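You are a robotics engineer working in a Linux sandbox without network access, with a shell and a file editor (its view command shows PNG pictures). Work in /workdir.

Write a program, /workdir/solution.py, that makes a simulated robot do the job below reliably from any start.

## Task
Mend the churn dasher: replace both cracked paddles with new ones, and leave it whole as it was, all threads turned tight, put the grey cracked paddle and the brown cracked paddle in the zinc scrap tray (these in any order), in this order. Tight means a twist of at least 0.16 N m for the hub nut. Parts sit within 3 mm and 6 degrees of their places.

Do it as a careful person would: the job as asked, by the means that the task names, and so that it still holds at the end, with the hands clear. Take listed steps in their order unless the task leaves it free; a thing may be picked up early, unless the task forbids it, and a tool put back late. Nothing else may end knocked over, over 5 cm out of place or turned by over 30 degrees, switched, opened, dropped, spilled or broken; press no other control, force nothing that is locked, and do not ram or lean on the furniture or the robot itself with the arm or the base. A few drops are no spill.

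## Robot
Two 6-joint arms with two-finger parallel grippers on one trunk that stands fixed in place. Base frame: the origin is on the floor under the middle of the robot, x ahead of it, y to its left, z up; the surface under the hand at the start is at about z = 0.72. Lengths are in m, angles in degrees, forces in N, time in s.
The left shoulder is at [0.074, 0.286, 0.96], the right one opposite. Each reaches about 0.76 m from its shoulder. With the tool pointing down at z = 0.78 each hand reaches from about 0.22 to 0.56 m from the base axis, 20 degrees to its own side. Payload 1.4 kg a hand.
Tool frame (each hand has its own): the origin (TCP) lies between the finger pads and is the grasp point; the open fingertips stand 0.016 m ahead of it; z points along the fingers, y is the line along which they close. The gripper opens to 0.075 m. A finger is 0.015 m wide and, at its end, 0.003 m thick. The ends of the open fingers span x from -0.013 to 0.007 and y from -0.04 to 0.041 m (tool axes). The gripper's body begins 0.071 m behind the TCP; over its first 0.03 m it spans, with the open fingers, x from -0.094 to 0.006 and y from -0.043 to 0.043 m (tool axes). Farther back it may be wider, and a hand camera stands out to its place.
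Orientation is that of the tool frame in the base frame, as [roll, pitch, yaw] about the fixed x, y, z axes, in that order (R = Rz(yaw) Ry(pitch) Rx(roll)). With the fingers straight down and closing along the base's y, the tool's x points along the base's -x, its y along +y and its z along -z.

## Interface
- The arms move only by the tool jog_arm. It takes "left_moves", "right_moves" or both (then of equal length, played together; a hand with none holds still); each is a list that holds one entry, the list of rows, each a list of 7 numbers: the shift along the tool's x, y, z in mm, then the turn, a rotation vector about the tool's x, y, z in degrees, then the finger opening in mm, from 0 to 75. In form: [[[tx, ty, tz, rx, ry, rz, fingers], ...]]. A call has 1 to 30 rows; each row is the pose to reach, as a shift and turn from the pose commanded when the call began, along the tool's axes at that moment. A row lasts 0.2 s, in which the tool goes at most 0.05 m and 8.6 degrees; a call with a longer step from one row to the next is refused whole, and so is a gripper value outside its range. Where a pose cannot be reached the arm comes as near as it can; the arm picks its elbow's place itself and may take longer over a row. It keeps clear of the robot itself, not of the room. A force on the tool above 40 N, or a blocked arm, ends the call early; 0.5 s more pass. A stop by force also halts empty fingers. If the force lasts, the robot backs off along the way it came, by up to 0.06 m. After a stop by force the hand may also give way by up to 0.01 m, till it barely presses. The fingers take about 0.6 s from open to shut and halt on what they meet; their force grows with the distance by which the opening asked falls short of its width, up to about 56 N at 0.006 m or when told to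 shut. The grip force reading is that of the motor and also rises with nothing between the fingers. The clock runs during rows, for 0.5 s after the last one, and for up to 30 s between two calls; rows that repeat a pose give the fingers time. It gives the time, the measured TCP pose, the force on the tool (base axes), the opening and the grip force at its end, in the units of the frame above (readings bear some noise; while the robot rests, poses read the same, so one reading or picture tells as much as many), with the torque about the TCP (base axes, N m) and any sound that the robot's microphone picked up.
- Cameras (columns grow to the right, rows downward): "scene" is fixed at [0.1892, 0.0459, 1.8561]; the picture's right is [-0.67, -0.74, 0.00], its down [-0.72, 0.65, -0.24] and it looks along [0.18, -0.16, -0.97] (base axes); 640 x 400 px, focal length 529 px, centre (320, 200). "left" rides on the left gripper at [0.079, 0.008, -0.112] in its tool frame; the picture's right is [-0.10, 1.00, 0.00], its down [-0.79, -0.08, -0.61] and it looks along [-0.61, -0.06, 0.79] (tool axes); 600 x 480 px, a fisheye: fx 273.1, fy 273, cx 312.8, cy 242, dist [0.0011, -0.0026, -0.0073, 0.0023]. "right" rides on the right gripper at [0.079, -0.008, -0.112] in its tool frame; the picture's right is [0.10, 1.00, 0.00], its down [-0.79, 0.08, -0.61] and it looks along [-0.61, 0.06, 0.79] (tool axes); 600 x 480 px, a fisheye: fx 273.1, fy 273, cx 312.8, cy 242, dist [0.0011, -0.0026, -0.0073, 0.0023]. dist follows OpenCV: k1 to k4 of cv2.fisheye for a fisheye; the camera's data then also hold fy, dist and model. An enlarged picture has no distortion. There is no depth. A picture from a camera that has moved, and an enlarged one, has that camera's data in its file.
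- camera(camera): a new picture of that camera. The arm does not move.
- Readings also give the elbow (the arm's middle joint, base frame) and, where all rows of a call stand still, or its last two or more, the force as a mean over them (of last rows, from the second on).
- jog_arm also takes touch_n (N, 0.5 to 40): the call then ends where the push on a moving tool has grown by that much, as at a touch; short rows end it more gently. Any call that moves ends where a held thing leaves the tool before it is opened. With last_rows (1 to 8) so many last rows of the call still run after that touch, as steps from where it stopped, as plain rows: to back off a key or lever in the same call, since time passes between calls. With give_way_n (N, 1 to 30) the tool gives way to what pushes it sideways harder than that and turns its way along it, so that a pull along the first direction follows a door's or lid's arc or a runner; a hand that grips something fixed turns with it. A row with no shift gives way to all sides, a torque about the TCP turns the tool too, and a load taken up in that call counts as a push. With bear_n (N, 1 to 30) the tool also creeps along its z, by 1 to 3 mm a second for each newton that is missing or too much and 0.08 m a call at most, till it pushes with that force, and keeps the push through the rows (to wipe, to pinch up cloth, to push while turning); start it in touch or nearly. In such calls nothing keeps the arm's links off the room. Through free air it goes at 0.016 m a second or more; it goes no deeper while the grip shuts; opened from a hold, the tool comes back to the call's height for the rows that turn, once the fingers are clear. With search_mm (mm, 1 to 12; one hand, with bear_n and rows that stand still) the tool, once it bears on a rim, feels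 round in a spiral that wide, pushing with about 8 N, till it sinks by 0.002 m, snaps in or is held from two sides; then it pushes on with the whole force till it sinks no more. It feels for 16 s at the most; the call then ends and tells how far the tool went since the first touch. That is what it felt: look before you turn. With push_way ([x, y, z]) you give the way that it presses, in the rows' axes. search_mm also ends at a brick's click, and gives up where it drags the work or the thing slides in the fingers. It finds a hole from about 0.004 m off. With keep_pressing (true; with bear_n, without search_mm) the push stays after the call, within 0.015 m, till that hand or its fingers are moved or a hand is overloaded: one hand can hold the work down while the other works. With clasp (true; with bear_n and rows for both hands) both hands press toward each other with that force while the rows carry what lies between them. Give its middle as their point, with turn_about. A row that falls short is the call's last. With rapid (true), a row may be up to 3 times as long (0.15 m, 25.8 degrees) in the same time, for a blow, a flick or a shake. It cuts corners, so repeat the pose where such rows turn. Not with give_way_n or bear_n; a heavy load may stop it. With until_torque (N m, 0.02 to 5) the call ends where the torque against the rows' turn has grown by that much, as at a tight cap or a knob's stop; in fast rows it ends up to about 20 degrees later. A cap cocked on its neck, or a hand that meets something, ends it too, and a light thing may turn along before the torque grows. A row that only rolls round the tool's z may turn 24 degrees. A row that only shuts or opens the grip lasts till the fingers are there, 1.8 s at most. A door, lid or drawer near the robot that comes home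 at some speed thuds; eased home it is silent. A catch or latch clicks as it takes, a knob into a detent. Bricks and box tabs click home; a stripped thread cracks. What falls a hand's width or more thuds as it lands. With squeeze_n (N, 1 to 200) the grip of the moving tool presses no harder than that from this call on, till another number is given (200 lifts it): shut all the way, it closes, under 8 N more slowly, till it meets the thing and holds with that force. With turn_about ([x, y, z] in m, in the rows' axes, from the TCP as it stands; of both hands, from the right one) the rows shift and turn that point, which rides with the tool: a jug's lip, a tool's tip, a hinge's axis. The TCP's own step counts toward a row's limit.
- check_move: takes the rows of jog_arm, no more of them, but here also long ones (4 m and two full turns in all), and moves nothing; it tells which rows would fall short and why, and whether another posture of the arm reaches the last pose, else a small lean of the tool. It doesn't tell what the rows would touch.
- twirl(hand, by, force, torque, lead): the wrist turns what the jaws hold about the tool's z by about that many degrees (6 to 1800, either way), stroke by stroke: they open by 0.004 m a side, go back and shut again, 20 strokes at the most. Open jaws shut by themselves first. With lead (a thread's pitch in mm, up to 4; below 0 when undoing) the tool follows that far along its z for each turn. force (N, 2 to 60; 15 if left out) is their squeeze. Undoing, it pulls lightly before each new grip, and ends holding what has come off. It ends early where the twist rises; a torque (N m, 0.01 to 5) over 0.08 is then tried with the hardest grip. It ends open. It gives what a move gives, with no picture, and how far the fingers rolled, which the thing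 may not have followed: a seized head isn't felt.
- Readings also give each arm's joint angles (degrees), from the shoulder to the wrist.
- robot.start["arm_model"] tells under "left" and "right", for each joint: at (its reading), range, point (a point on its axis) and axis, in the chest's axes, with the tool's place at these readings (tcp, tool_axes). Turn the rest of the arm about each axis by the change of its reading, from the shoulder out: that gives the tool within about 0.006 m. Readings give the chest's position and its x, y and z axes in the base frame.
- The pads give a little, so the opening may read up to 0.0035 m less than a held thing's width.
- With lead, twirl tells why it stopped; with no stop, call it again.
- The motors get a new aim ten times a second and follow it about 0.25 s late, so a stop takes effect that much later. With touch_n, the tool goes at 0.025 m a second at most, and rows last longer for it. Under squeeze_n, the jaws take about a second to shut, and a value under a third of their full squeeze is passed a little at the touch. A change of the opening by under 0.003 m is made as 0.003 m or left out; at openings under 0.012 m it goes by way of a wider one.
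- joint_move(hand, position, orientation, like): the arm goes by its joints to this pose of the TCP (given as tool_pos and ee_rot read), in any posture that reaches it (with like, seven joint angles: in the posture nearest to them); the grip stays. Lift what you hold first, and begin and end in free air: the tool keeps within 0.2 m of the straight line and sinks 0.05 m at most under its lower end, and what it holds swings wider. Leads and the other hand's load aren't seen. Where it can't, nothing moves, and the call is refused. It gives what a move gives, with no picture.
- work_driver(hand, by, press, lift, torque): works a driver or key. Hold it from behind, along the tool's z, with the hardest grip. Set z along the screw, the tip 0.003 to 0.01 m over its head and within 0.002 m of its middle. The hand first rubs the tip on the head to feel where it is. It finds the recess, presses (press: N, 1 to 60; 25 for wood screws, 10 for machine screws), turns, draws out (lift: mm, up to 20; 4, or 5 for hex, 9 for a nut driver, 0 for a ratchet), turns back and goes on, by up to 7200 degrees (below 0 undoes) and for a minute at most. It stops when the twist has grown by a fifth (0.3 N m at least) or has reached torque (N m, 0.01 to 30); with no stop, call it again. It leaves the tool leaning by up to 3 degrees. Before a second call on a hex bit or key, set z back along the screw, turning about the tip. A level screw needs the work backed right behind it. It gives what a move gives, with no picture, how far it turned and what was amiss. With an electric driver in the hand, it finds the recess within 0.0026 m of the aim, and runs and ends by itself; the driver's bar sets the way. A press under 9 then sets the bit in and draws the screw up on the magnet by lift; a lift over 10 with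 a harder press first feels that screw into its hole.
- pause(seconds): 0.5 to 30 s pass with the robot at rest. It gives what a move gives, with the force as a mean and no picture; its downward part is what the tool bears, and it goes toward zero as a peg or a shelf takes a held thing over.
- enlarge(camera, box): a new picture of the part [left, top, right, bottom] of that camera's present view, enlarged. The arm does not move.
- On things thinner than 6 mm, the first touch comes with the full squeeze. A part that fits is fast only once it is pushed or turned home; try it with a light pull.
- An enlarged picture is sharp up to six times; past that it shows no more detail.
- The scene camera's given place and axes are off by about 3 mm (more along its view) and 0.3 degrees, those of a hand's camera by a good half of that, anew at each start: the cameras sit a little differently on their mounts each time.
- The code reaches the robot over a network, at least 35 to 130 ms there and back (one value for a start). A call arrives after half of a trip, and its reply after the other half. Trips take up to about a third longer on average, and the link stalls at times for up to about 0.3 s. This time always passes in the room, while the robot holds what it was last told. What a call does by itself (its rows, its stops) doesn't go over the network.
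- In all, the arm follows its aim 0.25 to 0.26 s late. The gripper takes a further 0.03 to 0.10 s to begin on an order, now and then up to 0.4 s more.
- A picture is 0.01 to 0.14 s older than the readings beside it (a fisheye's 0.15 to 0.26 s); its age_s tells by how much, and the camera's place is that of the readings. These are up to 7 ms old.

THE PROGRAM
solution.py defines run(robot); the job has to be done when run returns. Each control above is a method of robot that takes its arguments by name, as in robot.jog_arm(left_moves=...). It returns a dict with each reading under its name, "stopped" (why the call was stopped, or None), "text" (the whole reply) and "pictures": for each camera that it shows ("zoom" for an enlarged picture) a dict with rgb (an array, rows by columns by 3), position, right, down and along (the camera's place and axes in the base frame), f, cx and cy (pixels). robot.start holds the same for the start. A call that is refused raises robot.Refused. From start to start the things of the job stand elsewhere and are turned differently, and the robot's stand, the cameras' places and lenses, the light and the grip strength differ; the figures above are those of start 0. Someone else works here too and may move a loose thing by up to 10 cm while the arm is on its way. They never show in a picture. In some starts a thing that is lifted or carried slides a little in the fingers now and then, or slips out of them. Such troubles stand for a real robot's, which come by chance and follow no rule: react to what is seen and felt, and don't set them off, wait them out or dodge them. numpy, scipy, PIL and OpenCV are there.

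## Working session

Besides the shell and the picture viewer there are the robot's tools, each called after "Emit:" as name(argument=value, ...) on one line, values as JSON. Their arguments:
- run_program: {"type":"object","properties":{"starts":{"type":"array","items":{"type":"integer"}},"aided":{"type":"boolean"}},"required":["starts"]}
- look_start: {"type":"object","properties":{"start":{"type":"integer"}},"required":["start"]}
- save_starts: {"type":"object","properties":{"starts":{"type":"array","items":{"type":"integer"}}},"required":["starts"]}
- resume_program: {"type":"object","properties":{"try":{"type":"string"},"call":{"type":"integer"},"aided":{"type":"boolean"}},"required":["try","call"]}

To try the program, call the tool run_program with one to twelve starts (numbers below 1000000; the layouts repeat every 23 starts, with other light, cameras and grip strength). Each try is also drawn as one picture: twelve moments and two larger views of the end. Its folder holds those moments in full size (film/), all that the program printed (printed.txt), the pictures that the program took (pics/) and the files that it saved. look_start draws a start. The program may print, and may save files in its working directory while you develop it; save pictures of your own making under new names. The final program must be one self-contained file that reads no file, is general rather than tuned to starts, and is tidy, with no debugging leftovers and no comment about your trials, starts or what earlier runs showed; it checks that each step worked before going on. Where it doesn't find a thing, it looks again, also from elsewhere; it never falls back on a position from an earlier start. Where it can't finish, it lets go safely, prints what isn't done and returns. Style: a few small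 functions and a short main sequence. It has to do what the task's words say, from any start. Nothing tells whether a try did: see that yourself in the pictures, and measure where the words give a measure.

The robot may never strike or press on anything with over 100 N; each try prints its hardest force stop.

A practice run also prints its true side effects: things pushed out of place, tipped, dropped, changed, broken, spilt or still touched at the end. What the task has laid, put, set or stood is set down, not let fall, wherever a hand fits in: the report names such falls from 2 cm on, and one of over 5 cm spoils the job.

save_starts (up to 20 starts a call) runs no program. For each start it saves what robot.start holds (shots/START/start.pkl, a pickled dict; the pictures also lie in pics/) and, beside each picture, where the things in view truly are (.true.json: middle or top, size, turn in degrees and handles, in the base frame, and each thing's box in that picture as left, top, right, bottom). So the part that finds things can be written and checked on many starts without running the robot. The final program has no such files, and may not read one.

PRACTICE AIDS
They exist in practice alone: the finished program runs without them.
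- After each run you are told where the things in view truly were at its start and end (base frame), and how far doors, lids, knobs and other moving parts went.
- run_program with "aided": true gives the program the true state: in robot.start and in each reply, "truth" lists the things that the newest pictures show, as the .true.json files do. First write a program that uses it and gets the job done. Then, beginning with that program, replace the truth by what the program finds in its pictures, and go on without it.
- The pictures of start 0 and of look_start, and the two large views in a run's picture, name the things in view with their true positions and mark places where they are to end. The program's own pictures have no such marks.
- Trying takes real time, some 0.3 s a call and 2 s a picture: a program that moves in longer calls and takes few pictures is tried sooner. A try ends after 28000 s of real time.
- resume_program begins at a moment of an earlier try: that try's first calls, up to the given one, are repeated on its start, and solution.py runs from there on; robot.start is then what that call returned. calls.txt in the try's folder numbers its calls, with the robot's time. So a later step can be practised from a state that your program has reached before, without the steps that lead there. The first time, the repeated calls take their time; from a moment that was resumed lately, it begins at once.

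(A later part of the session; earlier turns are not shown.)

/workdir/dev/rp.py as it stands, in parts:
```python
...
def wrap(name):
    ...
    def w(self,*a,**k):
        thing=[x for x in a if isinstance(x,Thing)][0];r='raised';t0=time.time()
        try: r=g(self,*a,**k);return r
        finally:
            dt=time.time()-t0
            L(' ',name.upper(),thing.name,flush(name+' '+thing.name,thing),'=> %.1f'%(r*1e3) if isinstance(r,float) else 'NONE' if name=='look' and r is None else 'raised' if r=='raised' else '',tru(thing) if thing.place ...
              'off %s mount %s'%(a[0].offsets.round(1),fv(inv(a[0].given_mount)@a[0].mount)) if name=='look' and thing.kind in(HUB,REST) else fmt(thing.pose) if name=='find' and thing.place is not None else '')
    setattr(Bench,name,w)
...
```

```bash
cd /workdir/dev; sed -i 's/thing.kind in(HUB,REST)/(thing.kind is HUB or thing.kind is REST)/' rp.py; python3 rp.py 011_start3; grep -v "stroke<" ../runs/011_start3/log.txt | cut -c1-235 | head -150
```

```text
===== pick_out_cracked at call 2
  FIND dasher  #3 [0.62 0.21 0.19] n901 d(-0.9 0.6 0.6|-0.1 -0.2 0.5) #4 [0.64 0.29 0.28] n901 d(0.7 0.9 6.2|-0.1 0.3 -0.5)  TRUE-EST [-3.  1.  0.] yaw -90.0/0 tilt 0/0 cpu 2.6 [457.5 -230.9 720.0|0.0 0.0 0.0]
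  FIND scrap tray  #5 [0.67 0.61 0.47] n111 d(-1.6 -0.4 -0.8|-0.3 -0.5 -3.7) #6 [0.67 0.66 0.49] n111 d(-2.4 -0.1 0.5|0.2 0.4 0.8)   cpu 2.0 [315.8 -15.6 720.0|0.0 0.0 37.1]
  FIND paddle rest  #7 [0.51 0.3  0.26] n700 d(12.9 -104.6 0.8|1.2 1.6 68.6) #8 [0.6  0.34 0.33] n758 d(1.5 0.4 1.7|3.3 -0.2 178.5)   cpu 6.3 [529.8 208.3 720.0|0.0 0.0 -22.9]
9 18.0 r travel<overlook<study<pick_out_cra 13 [454.1 -231.9 930.1|-179.9 14.5 135.2] lag (-3.4 -1.0 1.8|0.3 0.4 0.3) F [-5. -2. -1.] Mz 0.06 op 75.0   
  LOOK dasher  #10 [0.64 0.28] n779 d(8.2 6.3 2.9|0.2 -3.2 -1.1)  TRUE-EST [ 5. -4. -0.] yaw -90.0/1 tilt 0/0 cpu 0.5 off [-0.1  1.7 -2.   2.7 -0.6 -2.5] mount (0.0 -0.1 0.1|0.1 -0.1 -0.1)
11 20.6 r travel<overlook<study<pick_out_cra 7 [450.6 -228.6 924.3|-179.5 14.2 -170.3] lag (0.9 -2.9 -4.0|-0.5 0.7 -1.2) F [2. 0. 0.] Mz -0.06 op 75.0   
  LOOK dasher  #12 [0.65] n735 d(3.7 -3.7 2.1|0.0 -0.5 0.5)  TRUE-EST [ 4. -2. -1.] yaw -90.0/-1 tilt 0/0 cpu 0.4 off [-0.1  1.7 -2.   3.2 -0.2  0.2] mount (0.4 1.1 1.9|0.1 -0.0 -0.1)
13 23.1 r travel<overlook<study<pick_out_cra 7 [449.6 -229.0 928.7|-179.6 15.0 -114.7] lag (-1.1 -1.4 0.4|-0.2 -0.4 -0.3) F [-2. -0. -1.] Mz -0.05 op 75.0   
  LOOK dasher  #14 [0.62] n763 d(0.7 -1.2 -0.3|0.1 0.3 0.0)  TRUE-EST [ 3. -2. -1.] yaw -90.0/-1 tilt 0/0 cpu 0.4 off [-0.   1.6 -1.8  3.  -0.1  0. ] mount (0.7 2.0 3.0|0.2 -0.0 -0.1)
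===== take_off_nut at call 14
15 25.3 r travel<reach_nut<unscrew<take_off_ 6 [437.2 -231.5 920.3|179.4 17.5 -157.3] lag (-0.2 3.1 -3.1|0.2 0.5 0.9) F [6. 2. 0.] Mz 0.04 op 60.0   
  LOOK dasher  #16 [0.64 0.22] n750 d(1.0 -3.0 0.7|-0.1 -0.2 -1.3)  TRUE-EST [ 3.  0. -1.] yaw -90.0/-1 tilt 0/0 cpu 0.5 off [-0.   1.5 -1.6  3.  -0.2 -0.7] mount (1.2 2.1 3.5|0.2 0.1 -0.0)
  GAUGE hub nut  #17 [0.56 0.54 0.24] n126 d(0.6 0.0 -0.2|-0.3 0.7 -0.0) => -0.2 TRUE-EST [ 3.  0. -1.] yaw -90.0/-1 tilt 0/0 cpu 0.2 
18 27.5 r move<reach_nut<unscrew<take_off_nu 4 [452.0 -230.3 891.9|-179.8 19.2 -157.8] lag (1.1 2.0 6.4|0.3 -0.8 1.0) F [-0.  0.  1.] Mz 0.03 op 60.0   
42 88.2 r fingers<unscrew<take_off_nut 1 [450.9 -230.3 902.3|-179.9 18.0 -64.6] lag (-2.3 0.1 0.6|-0.1 -0.2 0.1) F [-2.  1. -1.] Mz -0.01 op 29.6   
43 89.1 r unscrew<take_off_nut 2 [451.9 -229.2 914.4|179.6 18.1 -64.8] lag (-1.7 -0.7 0.5|0.0 -0.1 0.2) F [-5. -1. -2.] Mz 0.02 op 29.6   TRUE-EST [ 7. -2. -2.] yaw 8.0/-65 tilt 1/0
  INSPECT hub nut  #44 [0.49 0.44 0.4 ] n104 d(-0.0 1.8 -2.8|1.2 0.8 -0.1)  TRUE-EST [ 7. -3.  1.] yaw 8.0/-65 tilt 1/2 cpu 0.3 
45 92.7 r travel<set_down<take_off_nut 13 [447.1 -421.6 784.5|-178.7 16.9 -119.1] lag (4.4 0.6 6.1|-0.2 -1.1 0.5) F [-1.  2.  2.] Mz 0.04 op 29.6   TRUE-EST [5. 2. 3.] yaw -47.0/-120 tilt 1/1
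  INSPECT hub nut  #46 [0.5  0.49 0.47] n104 d(0.0 -0.0 -0.2|-0.6 0.4 -0.0)  TRUE-EST [5. 2. 3.] yaw -47.0/-120 tilt 1/1 cpu 0.3 
47 94.2 r move<set_down<take_off_nut 3 [442.3 -421.6 756.7|-180.0 16.6 -120.0] lag (4.5 1.1 5.9|-0.1 -0.8 0.5) F [-0.  0.  1.] Mz 0.06 op 29.6   TRUE-EST [5. 2. 3.] yaw -47.0/-120 tilt 1/0
48 95.1 r move<set_down<take_off_nut 2 [442.3 -422.1 747.9|-179.8 16.6 -119.9] lag (4.4 1.3 6.1|-0.0 -0.7 0.5) F [-1.  0.  2.] Mz -0.04 op 29.6   TRUE-EST [5. 3. 4.] yaw -47.0/-120 tilt 1/0
49 96.1 r fingers<release<set_down<take_off_ 1 [442.5 -422.1 747.1|-179.7 16.6 -119.9] lag (4.6 1.3 5.3|-0.1 -0.8 0.5) F [1. 0. 0.] Mz -0.02 op 59.7   
50 97.2 r back_off<release<set_down<take_off 3 [426.2 -430.9 781.0|178.2 16.1 -121.2] lag (-4.9 4.6 -8.3|0.6 1.1 -0.2) F [-2.  1. -1.] Mz -0.03 op 59.7   
  LOOK hub nut  #51 [0.58] n126 d(0.3 -0.9 -0.7|-0.7 0.4 8.6)  TRUE-EST [5. 4. 2.] yaw -47.0/-111 tilt 0/1 cpu 0.2 
===== take_out 0 at call 51
52 100.8 r travel<pick<take_out 10 [406.1 -278.5 891.8|-179.4 20.9 -135.8] lag (1.7 -2.1 4.1|0.1 -0.9 0.1) F [-2. -1. -0.] Mz 0.07 op 35.5   
  LOOK dasher  #53 [0.69 0.21] n701 d(-2.7 1.7 -4.3|0.0 0.7 0.8)  TRUE-EST [ 1. -3.  2.] yaw -90.0/1 tilt 0/0 cpu 0.4 off [-0.   2.3 -2.8  3.3 -0.3 -1.6] mount (1.7 2.4 3.4|0.2 0.2 -0.0)
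  LOOK grey paddle  #54 [0.72 0.61 0.39] n193 d(1.2 -0.4 3.2|0.1 -0.5 -0.0)  TRUE-EST [ 0. -2.  2.] yaw -135.0/-134 tilt 1/0 cpu 0.3 
55 102.9 r move<pick<take_out 3 [414.3 -268.2 862.9|179.6 19.7 -134.4] lag (2.0 -1.5 5.3|0.2 -0.7 0.2) F [-1. -0.  1.] Mz -0.02 op 35.5   
56 104.1 r move<pick<take_out 3 [420.2 -262.0 838.8|179.5 19.6 -134.3] lag (2.5 -0.9 5.9|0.2 -0.4 0.4) F [-2. -1.  1.] Mz 0.02 op 35.5   
57 105.2 r fingers<pick<take_out 1 [421.0 -261.7 838.9|179.7 19.6 -134.4] lag (3.3 -0.6 6.0|0.1 -0.5 0.2) F [ 0. -1.  0.] Mz 0.03 op 8.2   
58 107.8 r pick<take_out 10 [418.5 -261.9 935.0|178.5 18.3 -134.8] lag (-1.9 -1.8 -8.5|0.1 1.0 0.2) F [ 0. -1. -2.] Mz 0.05 op 8.2   TRUE-EST [-0. -2. -1.] yaw -135.0/-134 tilt 1/2
  INSPECT grey paddle  #59 [0.57 0.54 0.5 ] n141 d(0.1 -0.7 2.6|-0.6 0.1 0.3)  TRUE-EST [-0. -1. -4.] yaw -135.0/-134 tilt 1/2 cpu 0.3 
60 112.1 r travel<set_down<take_out 17 [581.9 -380.6 826.3|179.4 20.4 150.2] lag (-1.2 2.9 2.2|0.1 -0.1 0.6) F [-8.  1. -1.] Mz 0.08 op 8.2   TRUE-EST [5. 3. 3.] yaw 150.0/151 tilt 1/0
  INSPECT grey paddle  #61 [0.63 0.61 0.55] n142 d(1.0 -0.5 -0.5|-0.1 -0.3 -0.4)  TRUE-EST [4. 4. 3.] yaw 150.0/150 tilt 1/0 cpu 0.3 
62 113.4 r move<set_down<take_out 2 [585.0 -383.0 806.9|179.4 20.4 150.1] lag (1.8 2.8 6.6|0.2 -0.6 0.8) F [ 4. -0.  1.] Mz 0.05 op 8.2   TRUE-EST [4. 4. 4.] yaw 150.0/150 tilt 1/0
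63 114.6 r move<set_down<take_out 3 [581.3 -382.9 794.5|179.7 19.8 149.9] lag (1.2 2.8 7.4|0.3 -0.5 0.7) F [2. 0. 1.] Mz 0.04 op 8.2   TRUE-EST [4. 4. 4.] yaw 149.0/150 tilt 0/0
64 115.5 r fingers<release<set_down<take_out 1 [581.5 -383.3 794.4|179.8 19.9 149.9] lag (1.4 2.4 7.3|0.2 -0.5 0.6) F [-1. -0.  1.] Mz 0.00 op 36.0   
65 116.7 r back_off<release<set_down<take_out 3 [567.6 -378.4 831.4|-180.0 19.5 149.9] lag (2.5 -0.6 -3.6|0.2 -0.2 0.7) F [ 5. -1. -0.] Mz 0.06 op 36.0   
  LOOK grey paddle  #66 [0.68 0.45 0.18] n240 d(3.0 2.6 -1.0|-0.5 -0.3 0.1)  TRUE-EST [1. 1. 1.] yaw 149.0/150 tilt 0/0 cpu 0.3 
===== take_out 1 at call 66
67 120.9 r travel<pick<take_out 13 [403.1 -175.1 886.9|179.4 29.6 135.5] lag (1.3 0.4 5.3|0.6 -0.5 0.2) F [-1. -1.  0.] Mz 0.02 op 36.0   
  LOOK dasher  #68 [0.65 0.25] n607 d(-0.2 1.6 -0.4|-0.5 -0.1 0.1)  TRUE-EST [ 1. -4.  2.] yaw -90.0/0 tilt 0/0 cpu 0.5 off [ 0.   1.9 -2.5  3.3 -0.2 -1. ] mount (1.6 2.5 4.3|0.3 0.2 -0.0)
  LOOK brown paddle  #69 [0.62 0.55 0.48] n193 d(5.1 2.0 0.9|0.9 0.4 6.8)  TRUE-EST [ 1. -4.  2.] yaw 135.0/135 tilt 1/0 cpu 0.2 
70 122.9 r move<pick<take_out 3 [409.7 -178.5 859.9|179.7 29.9 135.0] lag (1.0 4.3 5.7|1.1 -0.6 0.1) F [-0.  0.  2.] Mz -0.04 op 36.0   
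71 124.1 r move<pick<take_out 3 [419.3 -192.8 837.8|-179.8 30.6 135.2] lag (1.6 2.7 5.6|0.8 -0.9 0.1) F [-0. -0.  2.] Mz -0.03 op 36.0   
72 125.2 r fingers<pick<take_out 1 [419.9 -191.9 834.9|-179.8 30.4 135.2] lag (2.2 3.6 2.7|1.0 -0.8 0.1) F [-1.  0.  1.] Mz 0.04 op 8.0   
73 127.6 r pick<take_out 9 [417.6 -194.5 929.6|-177.3 29.5 136.5] lag (-2.6 1.0 -9.5|0.1 1.6 0.2) F [ 1.  1. -2.] Mz 0.00 op 8.0   TRUE-EST [ 1. -3. -1.] yaw 135.0/135 tilt 3/2
  INSPECT brown paddle  #74 [0.61 0.58 0.57] n141 d(1.2 -1.4 1.9|-2.6 -2.8 0.4)  TRUE-EST [ 0. -1. -3.] yaw 135.0/135 tilt 3/4 cpu 0.2 
75 131.2 r travel<set_down<take_out 13 [339.1 -346.9 824.8|-179.9 26.9 149.8] lag (1.6 1.3 3.5|-0.2 -0.5 -0.0) F [-2.  0.  1.] Mz 0.01 op 8.0   TRUE-EST [-3.  4. -8.] yaw 150.0/150 tilt 5/1
  INSPECT brown paddle  #76 [0.68 0.66 0.62] n144 d(-0.4 0.1 -3.9|2.5 4.7 -0.1)  TRUE-EST [-2.  4. -4.] yaw 150.0/150 tilt 5/5 cpu 0.2 
77 132.5 r move<set_down<take_out 2 [334.5 -348.5 802.6|179.3 30.8 149.2] lag (1.1 -0.3 3.1|0.7 -0.0 -0.4) F [ 0. -1.  1.] Mz -0.02 op 8.0   TRUE-EST [-3.  3. -4.] yaw 150.0/150 tilt 1/1
78 133.4 r move<set_down<take_out 2 [337.8 -347.6 797.5|179.7 32.3 149.7] lag (3.5 -0.9 6.7|0.6 -0.7 -0.4) F [-2. -1.  8.] Mz 0.02 op 8.0   TRUE-EST [-3.  3. -3.] yaw 150.0/150 tilt 1/1
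79 134.2 r move<set_down<take_out 1 [338.9 -347.5 796.5|179.8 32.8 150.0] lag (7.0 -1.4 9.5|0.2 -1.7 -0.2) F [-3.  0. 11.] Mz 0.01 op 7.8   TRUE-EST [-3.  3. -2.] yaw 150.0/150 tilt 0/1
80 135.2 r move<set_down<take_out 1 [338.4 -348.3 796.6|179.9 32.8 150.0] lag (10.0 -2.7 12.3|-0.4 -2.7 -0.1) F [-3.  1. 10.] Mz -0.05 op 7.8   TRUE-EST [-2.  4. -2.] yaw 150.0/150 tilt 0/1
81 136.5 r fingers<release<set_down<take_out 1 [339.3 -348.3 797.5|179.9 33.0 149.9] lag (10.9 -2.7 13.2|-0.5 -2.9 -0.2) F [0. 0. 0.] Mz 0.02 op 35.9   
82 137.7 r back_off<release<set_down<take_out 3 [312.2 -334.2 830.2|-179.3 31.3 150.9] lag (1.7 -0.3 0.1|0.4 0.1 0.3) F [ 2. -1. -0.] Mz 0.02 op 35.9   
  LOOK brown paddle  #83 [0.5  0.42 0.24] n239 d(-1.4 1.6 2.2|-0.5 0.3 -0.0)  TRUE-EST [-1.  2. -4.] yaw 150.0/150 tilt 0/1 cpu 0.2 
===== fit_new 0 at call 83
84 140.7 r withdraw<travel<overlook<study<fit 10 [239.3 -499.0 979.5|-179.7 0.1 150.1] lag (-0.7 1.0 -0.6|-0.3 0.1 0.0) F [-3.  2. -3.] Mz 0.01 op 35.9   
85 144.4 l travel<overlook<study<fit_new 16 [526.4 212.4 875.6|179.9 14.5 124.7] lag (-3.4 4.1 4.1|0.5 0.2 0.8) F [-6.  2. -1.] Mz -0.03 op 75.0   
  LOOK paddle rest  #86 [0.68 0.36 0.24] n677 d(0.4 -5.3 -5.1|-0.5 0.0 -0.7)  TRUE-EST [-3.  3.  1.] yaw -113.0/-23 tilt 0/0 cpu 0.4 off [-0.2 -0.2 -0.4  0.7 -0.6 -0.2] mount (0.0 0.8 -0.7|-0.0 -0.0 -0.0)
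87 147.7 l travel<overlook<study<fit_new 10 [530.7 204.8 877.9|-179.1 15.1 -146.5] lag (1.0 -0.0 6.5|-0.7 -0.6 -0.3) F [-2.  2.  1.] Mz -0.08 op 75.0   
  LOOK paddle rest  #88 [0.64 0.63 0.23] n677 d(-2.3 4.6 0.8|0.5 -0.0 1.7)  TRUE-EST [-1.  2.  0.] yaw -113.0/-21 tilt 0/0 cpu 0.3 off [-0.1 -0.3 -0.4  0.5 -0.5 -1.1] mount (-1.2 0.1 -1.6|0.2 -0.0 0.1)
89 150.7 l travel<pick<fit_new 8 [507.1 185.4 864.2|179.5 20.8 159.9] lag (2.8 2.5 9.5|0.1 -0.8 0.9) F [-1.  1.  2.] Mz 0.05 op 36.0   
  LOOK paddle rest  #90 [0.63 0.33 0.28] n597 d(-1.9 0.4 -1.1|0.1 0.6 -1.5)  TRUE-EST [-2.  2.  1.] yaw -113.0/-23 tilt 0/0 cpu 0.4 off [-0.1  0.  -1.   0.7 -0.5 -0.9] mount (-1.2 -0.0 -1.5|0.1 -0.1 0.1)
  LOOK new paddle  #91 [0.72 0.31] n121 d(0.9 0.2 0.4|-0.2 -0.3 0.0)  TRUE-EST [-2.  2.  1.] yaw -23.0/-23 tilt 0/0 cpu 0.2 
92 153.0 l move<pick<fit_new 3 [513.0 179.5 827.7|179.9 20.0 157.2] lag (2.9 1.7 6.3|0.2 -0.9 0.7) F [-5.  1.  1.] Mz 0.04 op 36.0   
93 153.9 l move<pick<fit_new 2 [515.6 178.3 803.8|-179.7 18.5 157.3] lag (-2.8 3.2 2.9|0.6 0.5 0.4) F [-5.  1.  1.] Mz 0.03 op 36.0   
94 154.7 l move<pick<fit_new 1 [521.5 175.9 805.2|-179.8 20.0 157.4] lag (-2.9 2.3 0.6|0.5 0.5 0.2) F [2. 0. 0.] Mz -0.02 op 36.0   
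95 155.4 l move<pick<fit_new 1 [522.3 176.0 805.3|-179.8 20.2 157.4] lag (-2.2 1.5 -1.6|0.3 0.3 0.1) F [-1.  0. -0.] Mz 0.00 op 36.0   
96 156.4 l fingers<pick<fit_new 1 [522.3 175.8 805.4|-179.8 20.2 157.3] lag (-2.2 1.3 -1.5|0.3 0.3 -0.0) F [ 0.  0. -0.] Mz -0.04 op 8.2   
97 157.7 l pick<fit_new 4 [522.6 176.0 843.3|-179.6 19.4 157.4] lag (-2.8 2.6 -11.5|0.6 1.3 0.3) F [ 2. -0. -2.] Mz 0.01 op 8.2   TRUE-EST [-1.  2. -0.] yaw -23.0/-23 tilt 1/1
  INSPECT new paddle  #98 [0.8  0.5  0.48] n119 d(0.9 -0.2 0.5|0.4 -0.2 0.1)  TRUE-EST [-2.  2. -1.] yaw -23.0/-23 tilt 1/1 cpu 0.2 
99 160.7 l travel<set_down<fit_new 10 [307.4 208.1 825.7|-179.9 19.7 90.5] lag (2.4 2.3 2.2|0.5 -0.3 0.6) F [2. 0. 1.] Mz 0.01 op 8.2   TRUE-EST [-2.  1.  1.] yaw -90.0/-89 tilt 1/1
  INSPECT new paddle  #100 [0.73 0.6  0.57] n101 d(0.0 -0.1 -0.1|0.0 0.0 -0.0)  TRUE-EST [-2.  1.  1.] yaw -90.0/-89 tilt 1/1 cpu 0.2 
101 162.1 l move<set_down<fit_new 2 [304.4 204.9 802.5|-179.6 20.3 89.9] lag (2.0 1.3 3.1|0.4 -0.3 0.5) F [ 0. -0.  0.] Mz 0.01 op 8.2   TRUE-EST [-3.  2.  1.] yaw -90.0/-90 tilt 0/0
102 163.0 l move<set_down<fit_new 2 [305.0 205.9 792.2|-179.6 20.2 89.9] lag (2.2 1.3 2.8|0.4 -0.3 0.3) F [ 1. -0.  1.] Mz 0.01 op 8.2   TRUE-EST [-3.  1.  2.] yaw -91.0/-90 tilt 0/0
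103 164.0 l fingers<release<set_down<fit_new 1 [304.5 205.9 791.4|-179.5 20.2 89.7] lag (1.7 1.3 2.0|0.4 -0.2 0.1) F [ 0. -0.  1.] Mz 0.03 op 36.0   
104 165.1 l back_off<release<set_down<fit_new 3 [300.5 223.2 830.1|-178.5 20.0 89.9] lag (-3.3 1.7 -4.9|0.6 0.7 0.3) F [-1. -1. -1.] Mz 0.06 op 36.0   
  LOOK new paddle  #105 [0.73] n148 d(-0.4 1.5 1.0|-0.1 0.5 0.1)  TRUE-EST [-3. -1.  0.] yaw -91.0/-90 tilt 0/0 cpu 0.1 
106 168.8 l withdraw<travel<pick<fit_new 14 [241.0 498.5 978.4|-179.8 0.4 -150.5] lag (1.0 -1.5 -1.6|0.1 -0.5 -0.5) F [-1. -1. -0.] Mz -0.03 op 36.0   
107 175.2 r travel<pick<fit_new 29 [306.8 175.6 841.1|179.3 29.1 -91.1] lag (1.6 -7.1 1.7|-0.8 0.2 -0.8) F [-2. -3.  1.] Mz -0.01 op 35.9   
  LOOK new paddle  #108 [0.63 0.22 0.1 ] n236 d(-15.7 18.9 3.4|0.4 -0.3 -0.6)  TRUE-EST [ 13. -19.  -3.] yaw -91.0/-91 tilt 0/0 cpu 0.2 
!!! the new paddle has been moved
109 177.0 r travel<pick<fit_new 4 [291.2 200.1 849.8|-179.9 31.0 -90.4] lag (2.3 -1.0 7.5|0.7 -0.3 0.1) F [-3. -7. -1.] Mz 0.04 op 35.9   
  LOOK new paddle  #110 [0.62 0.49 0.22] n224 d(1.7 -9.9 -1.5|-0.4 0.2 0.2)  TRUE-EST [ 11. -10.  -2.] yaw -91.0/-90 tilt 0/0 cpu 0.2 
111 178.6 r move<pick<fit_new 3 [290.1 201.9 816.6|179.2 29.6 -90.7] lag (1.7 -2.8 4.7|0.4 -0.0 0.2) F [-3. -5.  1.] Mz -0.01 op 35.9   
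112 179.6 r move<pick<fit_new 2 [290.2 214.8 796.4|179.0 29.6 -91.0] lag (1.3 -4.1 3.6|0.0 0.3 0.1) F [-3. -8. -0.] Mz 0.09 op 35.9   
113 180.3 r move<pick<fit_new 1 [291.8 218.5 798.5|179.5 30.1 -90.7] lag (2.4 -2.1 4.5|0.2 0.3 -0.0) F [-2. -4. -0.] Mz 0.00 op 35.9   
114 181.1 r move<pick<fit_new 1 [291.7 219.2 799.1|179.6 30.3 -90.6] lag (3.3 0.6 5.9|0.6 0.2 -0.0) F [ 2.  1. -0.] Mz 0.03 op 35.9   
115 182.2 r fingers<pick<fit_new 1 [291.5 219.2 798.7|179.6 30.3 -90.6] lag (3.1 0.6 5.5|0.6 0.2 -0.0) F [1. 0. 0.] Mz 0.05 op 8.0   
116 183.4 r pick<fit_new 3 [289.1 214.4 809.7|178.8 28.5 -90.9] lag (-0.0 -6.9 -14.8|-1.6 1.0 0.0) F [ 2.  3. -2.] Mz 0.03 op 8.0   TRUE-EST [ 12. -10.  -3.] yaw -91.0/-90 tilt 2/2
  INSPECT new paddle  #117 [0.54 0.53 0.52] n146 d(0.4 3.3 1.2|6.5 -0.1 0.1)  TRUE-EST [ 12. -13.  -4.] yaw -91.0/-90 tilt 2/5 cpu 0.2 
118 188.9 r travel<mate<fit_new 23 [423.1 -257.3 954.9|-179.3 24.0 -135.0] lag (1.8 0.8 4.5|-0.1 -0.6 -0.2) F [-2.  1. -0.] Mz 0.02 op 8.0   TRUE-EST [-1. -2. -6.] yaw -135.0/-135 tilt 6/1
  LOOK dasher  #119 [0.67 0.56 0.29] n409 d(-1.4 -2.3 1.2|0.2 0.7 -0.7)  TRUE-EST [ 1. -2.  1.] yaw -90.0/-0 tilt 0/1 cpu 0.3 off [ 0.   1.9 -2.4  3.2 -0.3 -1.3] mount (1.8 2.5 4.7|0.3 0.2 -0.0)
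120 190.5 r move<mate<fit_new 2 [420.7 -260.8 942.0|179.7 23.3 -135.4] lag (0.1 0.3 4.4|-0.3 -0.6 -0.1) F [ 0. -1. -0.] Mz 0.03 op 8.0   TRUE-EST [-2. -3. -5.] yaw -135.0/-135 tilt 6/1
  INSPECT new paddle  #121 [0.68 0.67 0.65] n146 d(-2.4 -2.5 -1.6|-4.6 4.8 0.2)  TRUE-EST [ 0. -0. -3.] yaw -135.0/-135 tilt 6/7 cpu 0.2 
122 192.0 r move<mate<fit_new 2 [422.5 -262.3 929.0|179.3 28.9 -136.0] lag (0.6 -1.5 -2.5|-0.8 0.4 -0.1) F [2. 1. 1.] Mz -0.04 op 8.0   TRUE-EST [ 0.  1. -5.] yaw -136.0/-135 tilt 1/2
123 192.9 r move<mate<fit_new 2 [421.8 -260.4 934.3|179.6 29.7 -135.7] lag (0.3 -1.3 -3.9|-1.0 0.7 -0.1) F [5. 1. 0.] Mz 0.01 op 8.0   TRUE-EST [ 0. -0. -6.] yaw -136.0/-135 tilt 0/1
124 193.8 r move<mate<fit_new 1 [421.7 -260.8 934.7|179.6 29.8 -135.7] lag (-0.1 -1.6 -5.0|-1.1 0.9 0.0) F [-2.  0. -2.] Mz 0.03 op 8.0   TRUE-EST [ 0.  0. -5.] yaw -136.0/-135 tilt 0/1
125 195.0 r mate<fit_new 3 [421.3 -262.3 923.9|-179.9 30.1 -135.6] lag (-0.5 -3.1 2.1|-1.2 0.4 -0.1) F [ 3. -0.  2.] Mz 0.01 op 8.0   TRUE-EST [ 1.  1. -4.] yaw -136.0/-135 tilt 0/0
126 196.9 r mate<fit_new 7 [421.3 -261.8 845.8|-179.7 30.2 -135.6] lag (-0.5 -2.5 3.2|-1.2 0.2 -0.2) F [ 1. -0.  1.] Mz 0.01 op 8.0   TRUE-EST [ 0.  0. -3.] yaw -136.0/-135 tilt 1/0
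127 197.7 r mate<fit_new 1 [421.5 -261.9 843.6|-179.7 30.3 -135.7] lag (-0.3 -2.6 7.8|-1.2 0.1 -0.2) F [-2. -1.  7.] Mz 0.05 op 8.0   TRUE-EST [ 0.  0. -2.] yaw -136.0/-135 tilt 1/0
128 198.4 r mate<fit_new 1 [421.9 -262.8 842.7|180.0 30.8 -136.1] lag (0.0 -3.5 16.7|-0.6 -0.1 -0.5) F [-3. -1. 15.] Mz 0.12 op 8.0   TRUE-EST [-0. -0. -2.] yaw -136.0/-136 tilt 1/0
129 199.8 r fingers<release<mate<fit_new 1 [422.0 -262.8 844.2|179.9 31.0 -136.0] lag (0.1 -3.5 18.2|-0.4 -0.2 -0.3) F [-1. -0.  1.] Mz 0.01 op 36.0   
130 201.1 r back_off<release<mate<fit_new 4 [399.2 -279.6 882.6|178.7 31.1 -136.9] lag (-4.4 -0.3 -8.3|-0.2 1.4 -0.4) F [ 0.  1. -2.] Mz -0.05 op 36.0   
  LOOK dasher  #131 [0.66 0.65 0.32] n521 d(5.3 -1.2 4.7|0.0 -1.0 0.2)  TRUE-EST [ 2. -1. -3.] yaw -90.0/0 tilt 0/0 cpu 0.4 off [ 0.   1.1 -1.3  2.9 -0.2 -1.4] mount (1.5 2.4 4.4|0.3 0.3 0.0)
  GAUGE new paddle  #132 [0.79 0.55 0.52] n92 d(-0.8 0.0 -1.1|0.0 0.0 0.5) => -1.1 TRUE-EST [ 2. -1. -3.] yaw -134.0/-135 tilt 1/0 cpu 0.1 
===== fit_new 1 at call 132
133 205.3 r withdraw<travel<pick<fit_new 11 [240.8 -497.7 978.8|179.3 0.2 150.8] lag (0.8 2.3 -1.2|0.5 -0.4 0.8) F [-1.  2. -1.] Mz 0.01 op 36.0   
134 209.0 l travel<pick<fit_new 16 [524.3 241.4 856.8|179.8 18.8 157.6] lag (-4.0 3.1 2.6|0.5 0.6 0.2) F [-3.  0. -0.] Mz -0.03 op 36.0   
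  LOOK paddle rest  #135 [0.67 0.21] n466 d(1.2 -1.2 0.1|0.1 -0.2 -0.2)  TRUE-EST [-3.  4.  1.] yaw -113.0/-23 tilt 0/0 cpu 0.3 off [-0.1  0.  -0.9  0.6 -0.4 -0.6] mount (-1.3 -0.0 -1.8|0.1 -0.1 0.0)
  LOOK new paddle  #136 [0.71 0.4  0.33] n158 d(0.4 2.2 -0.0|-0.1 -0.1 0.5)  TRUE-EST [-2.  1.  1.] yaw -23.0/-23 tilt 0/0 cpu 0.2 
137 211.1 l move<pick<fit_new 3 [538.7 236.3 832.8|179.5 20.5 157.1] lag (-2.1 3.5 4.7|0.6 -0.0 0.1) F [-1.  1.  0.] Mz -0.02 op 36.0   
138 212.2 l move<pick<fit_new 3 [544.2 233.5 805.4|-179.8 19.7 157.4] lag (-2.6 4.2 3.1|0.5 0.3 0.1) F [-4.  0.  0.] Mz 0.02 op 36.0   
139 213.0 l move<pick<fit_new 1 [544.7 232.4 806.0|-179.8 19.9 157.3] lag (-2.9 3.8 1.9|0.2 0.4 -0.0) F [-4.  0.  1.] Mz -0.03 op 36.0   
140 214.2 l fingers<pick<fit_new 1 [545.3 230.8 806.1|180.0 20.1 157.1] lag (-2.3 2.2 2.0|0.3 0.1 -0.2) F [-3.  1.  1.] Mz -0.05 op 8.0   
141 215.7 l pick<fit_new 5 [545.0 230.4 840.4|-179.6 18.9 157.2] lag (-3.3 3.9 -12.6|0.6 1.5 0.1) F [-3.  1. -2.] Mz -0.04 op 8.0   TRUE-EST [-2.  2. -1.] yaw -23.0/-23 tilt 1/1
  INSPECT new paddle  #142 [0.8  0.55 0.54] n120 d(0.6 -0.0 0.6|0.6 -0.4 0.1)  TRUE-EST [-2.  2. -1.] yaw -23.0/-23 tilt 1/1 cpu 0.2 
143 219.0 l travel<set_down<fit_new 11 [306.5 207.7 825.4|-179.5 19.5 90.6] lag (1.4 2.3 1.1|0.5 -0.2 0.5) F [-0. -0.  0.] Mz 0.04 op 8.0   TRUE-EST [-2.  0.  1.] yaw -89.0/-89 tilt 1/1
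  INSPECT new paddle  #144 [0.73 0.59 0.54] n120 d(-0.1 -0.1 -0.1|0.0 0.1 -0.0)  TRUE-EST [-2.  1.  1.] yaw -90.0/-89 tilt 1/1 cpu 0.2 
145 220.4 l move<set_down<fit_new 2 [304.9 205.0 804.2|-179.5 20.1 89.9] lag (1.4 1.7 2.9|0.5 -0.3 0.4) F [ 2.  1. -0.] Mz -0.01 op 8.0   TRUE-EST [-3.  2.  1.] yaw -90.0/-90 tilt 0/0
146 221.3 l move<set_down<fit_new 2 [305.4 205.5 793.4|-179.6 20.1 89.8] lag (1.7 1.7 2.9|0.5 -0.4 0.2) F [-0. -0.  2.] Mz 0.06 op 8.0   TRUE-EST [-3.  1.  2.] yaw -90.0/-90 tilt 1/0
147 222.3 l fingers<release<set_down<fit_new 1 [305.1 205.2 792.7|-179.5 20.1 89.9] lag (1.4 1.4 2.2|0.5 -0.3 0.2) F [-0.  1.  1.] Mz 0.01 op 36.0   
148 223.4 l back_off<release<set_down<fit_new 3 [301.6 221.4 832.0|-178.4 19.8 90.3] lag (-3.3 1.0 -4.5|0.9 0.8 0.4) F [-0. -2. -2.] Mz 0.04 op 36.0   
  LOOK new paddle  #149 [0.73 0.37] n119 d(-0.2 2.1 0.7|-0.1 0.6 0.1)  TRUE-EST [-2. -1.  0.] yaw -90.0/-90 tilt 0/0 cpu 0.2 
150 227.3 l withdraw<travel<pick<fit_new 14 [241.3 498.0 977.9|-179.5 0.5 -150.8] lag (1.3 -2.0 -2.1|-0.2 -0.7 -0.8) F [-1. -2. -2.] Mz 0.01 op 36.0   
151 233.7 r travel<pick<fit_new 29 [307.4 178.1 842.5|179.6 29.3 -91.3] lag (1.7 -5.3 3.2|-0.5 -0.0 -1.0) F [-2. -2.  1.] Mz 0.01 op 36.0   
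  LOOK new paddle  #152 [0.6  0.21 0.2 ] n232 d(-17.4 15.7 2.8|0.0 -0.6 0.5)  TRUE-EST [ 15. -17.  -3.] yaw -90.0/-90 tilt 0/0 cpu 0.2 
!!! the new paddle has been moved
153 235.5 r travel<pick<fit_new 4 [289.7 197.2 851.2|-179.5 30.7 -89.1] lag (1.8 -2.0 9.4|0.8 -0.3 0.2) F [-3. -6. -0.] Mz 0.08 op 36.0   
  LOOK new paddle  #154 [0.65 0.64 0.2 ] n241 d(1.9 -5.2 1.9|1.0 0.4 -0.5)  TRUE-EST [ 13. -12.  -4.] yaw -90.0/-90 tilt 0/1 cpu 0.2 
155 237.0 r move<pick<fit_new 3 [289.3 202.0 815.8|179.6 29.9 -90.1] lag (1.7 -4.9 3.5|-0.2 -0.2 0.4) F [-2. -5. -1.] Mz 0.04 op 36.0   
156 238.0 r move<pick<fit_new 2 [289.9 219.1 800.8|179.5 31.0 -90.5] lag (2.0 -3.8 4.1|-0.0 -0.0 0.2) F [-4. -6.  0.] Mz 0.03 op 36.0   
157 238.9 r fingers<pick<fit_new 1 [289.8 219.3 801.0|179.5 31.0 -90.4] lag (1.9 -3.6 4.3|-0.0 -0.0 0.3) F [-2. -4.  0.] Mz 0.06 op 7.8   
158 240.2 r pick<fit_new 3 [288.6 216.6 813.3|178.5 29.7 -91.2] lag (0.8 -7.3 -14.3|-1.5 0.7 -0.0) F [-2. -6. -1.] Mz 0.01 op 7.8   TRUE-EST [ 13. -11.  -5.] yaw -91.0/-91 tilt 2/1
  INSPECT new paddle  #159 [0.72 0.64 0.63] n138 d(-0.1 0.7 2.4|0.3 0.4 0.5)  TRUE-EST [ 13. -11.  -7.] yaw -91.0/-90 tilt 2/2 cpu 0.2 
160 245.4 r travel<mate<fit_new 21 [419.7 -190.6 957.4|179.0 30.1 134.8] lag (1.9 4.1 4.6|0.8 -0.7 0.7) F [-2.  1.  1.] Mz -0.01 op 7.8   TRUE-EST [ 2.  1. -2.] yaw 136.0/136 tilt 1/1
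  LOOK dasher  #161 [0.68 0.53 0.22] n541 d(-3.2 -2.9 -2.2|-0.4 0.4 -0.1)  TRUE-EST [ 4.  1. -0.] yaw -90.0/-0 tilt 0/0 cpu 0.5 off [-0.   1.2 -1.3  2.7 -0.2 -1.3] mount (1.7 2.7 3.9|0.3 0.3 0.0)
162 247.1 r move<mate<fit_new 2 [413.6 -197.0 939.7|-178.5 29.8 135.1] lag (-0.9 2.4 3.3|0.7 0.1 0.6) F [-3. -1. -1.] Mz 0.00 op 7.8   TRUE-EST [ 2.  1. -2.] yaw 135.0/135 tilt 1/1
  INSPECT new paddle  #163 [0.66 0.58 0.57] n143 d(-0.5 0.6 0.4|0.0 0.2 -0.1)  TRUE-EST [ 3.  0. -2.] yaw 135.0/135 tilt 1/1 cpu 0.2 
164 248.4 r move<mate<fit_new 2 [417.3 -195.2 932.8|-179.6 30.2 134.6] lag (-0.6 3.1 3.9|0.8 0.1 0.4) F [-0. -0.  1.] Mz -0.01 op 7.8   TRUE-EST [ 3.  0. -2.] yaw 135.0/135 tilt 0/0
165 249.5 r mate<fit_new 3 [417.3 -195.4 916.3|-179.7 30.3 134.4] lag (-0.3 3.1 5.3|0.9 -0.1 0.3) F [-0.  0.  1.] Mz -0.02 op 7.8   TRUE-EST [ 3. -1. -2.] yaw 135.0/135 tilt 1/0
166 251.5 r mate<fit_new 7 [417.6 -195.9 838.1|-179.9 30.4 134.2] lag (0.7 3.5 6.2|0.9 -0.3 0.2) F [-1.  1.  4.] Mz -0.01 op 7.8   TRUE-EST [ 3. -0. -0.] yaw 134.0/135 tilt 1/1
167 252.4 r fingers<release<mate<fit_new 1 [417.3 -196.4 837.0|-179.6 30.5 134.3] lag (0.5 3.0 5.1|0.7 -0.2 0.2) F [-2. -0.  1.] Mz 0.01 op 35.9   
168 253.6 r back_off<release<mate<fit_new 3 [396.8 -182.9 870.4|-178.1 30.1 134.9] lag (-3.4 -2.2 -6.7|0.0 1.4 0.4) F [-0. -0. -2.] Mz 0.02 op 35.9   
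  LOOK dasher  #169 [0.6  0.26] n692 d(0.9 4.5 1.9|0.3 -0.4 0.5)  TRUE-EST [ 4. -3. -2.] yaw -90.0/0 tilt 0/0 cpu 0.6 off [-0.1  1.1 -1.3  2.8 -0.3 -1.3] mount (1.9 2.5 4.2|0.4 0.2 -0.0)
  GAUGE new paddle  #170 [0.72 0.53 0.5 ] n162 d(-0.2 -0.0 -0.1|0.0 -0.2 -0.5) => -0.1 TRUE-EST [ 4. -3. -2.] yaw 134.0/135 tilt 1/0 cpu 0.1 
```

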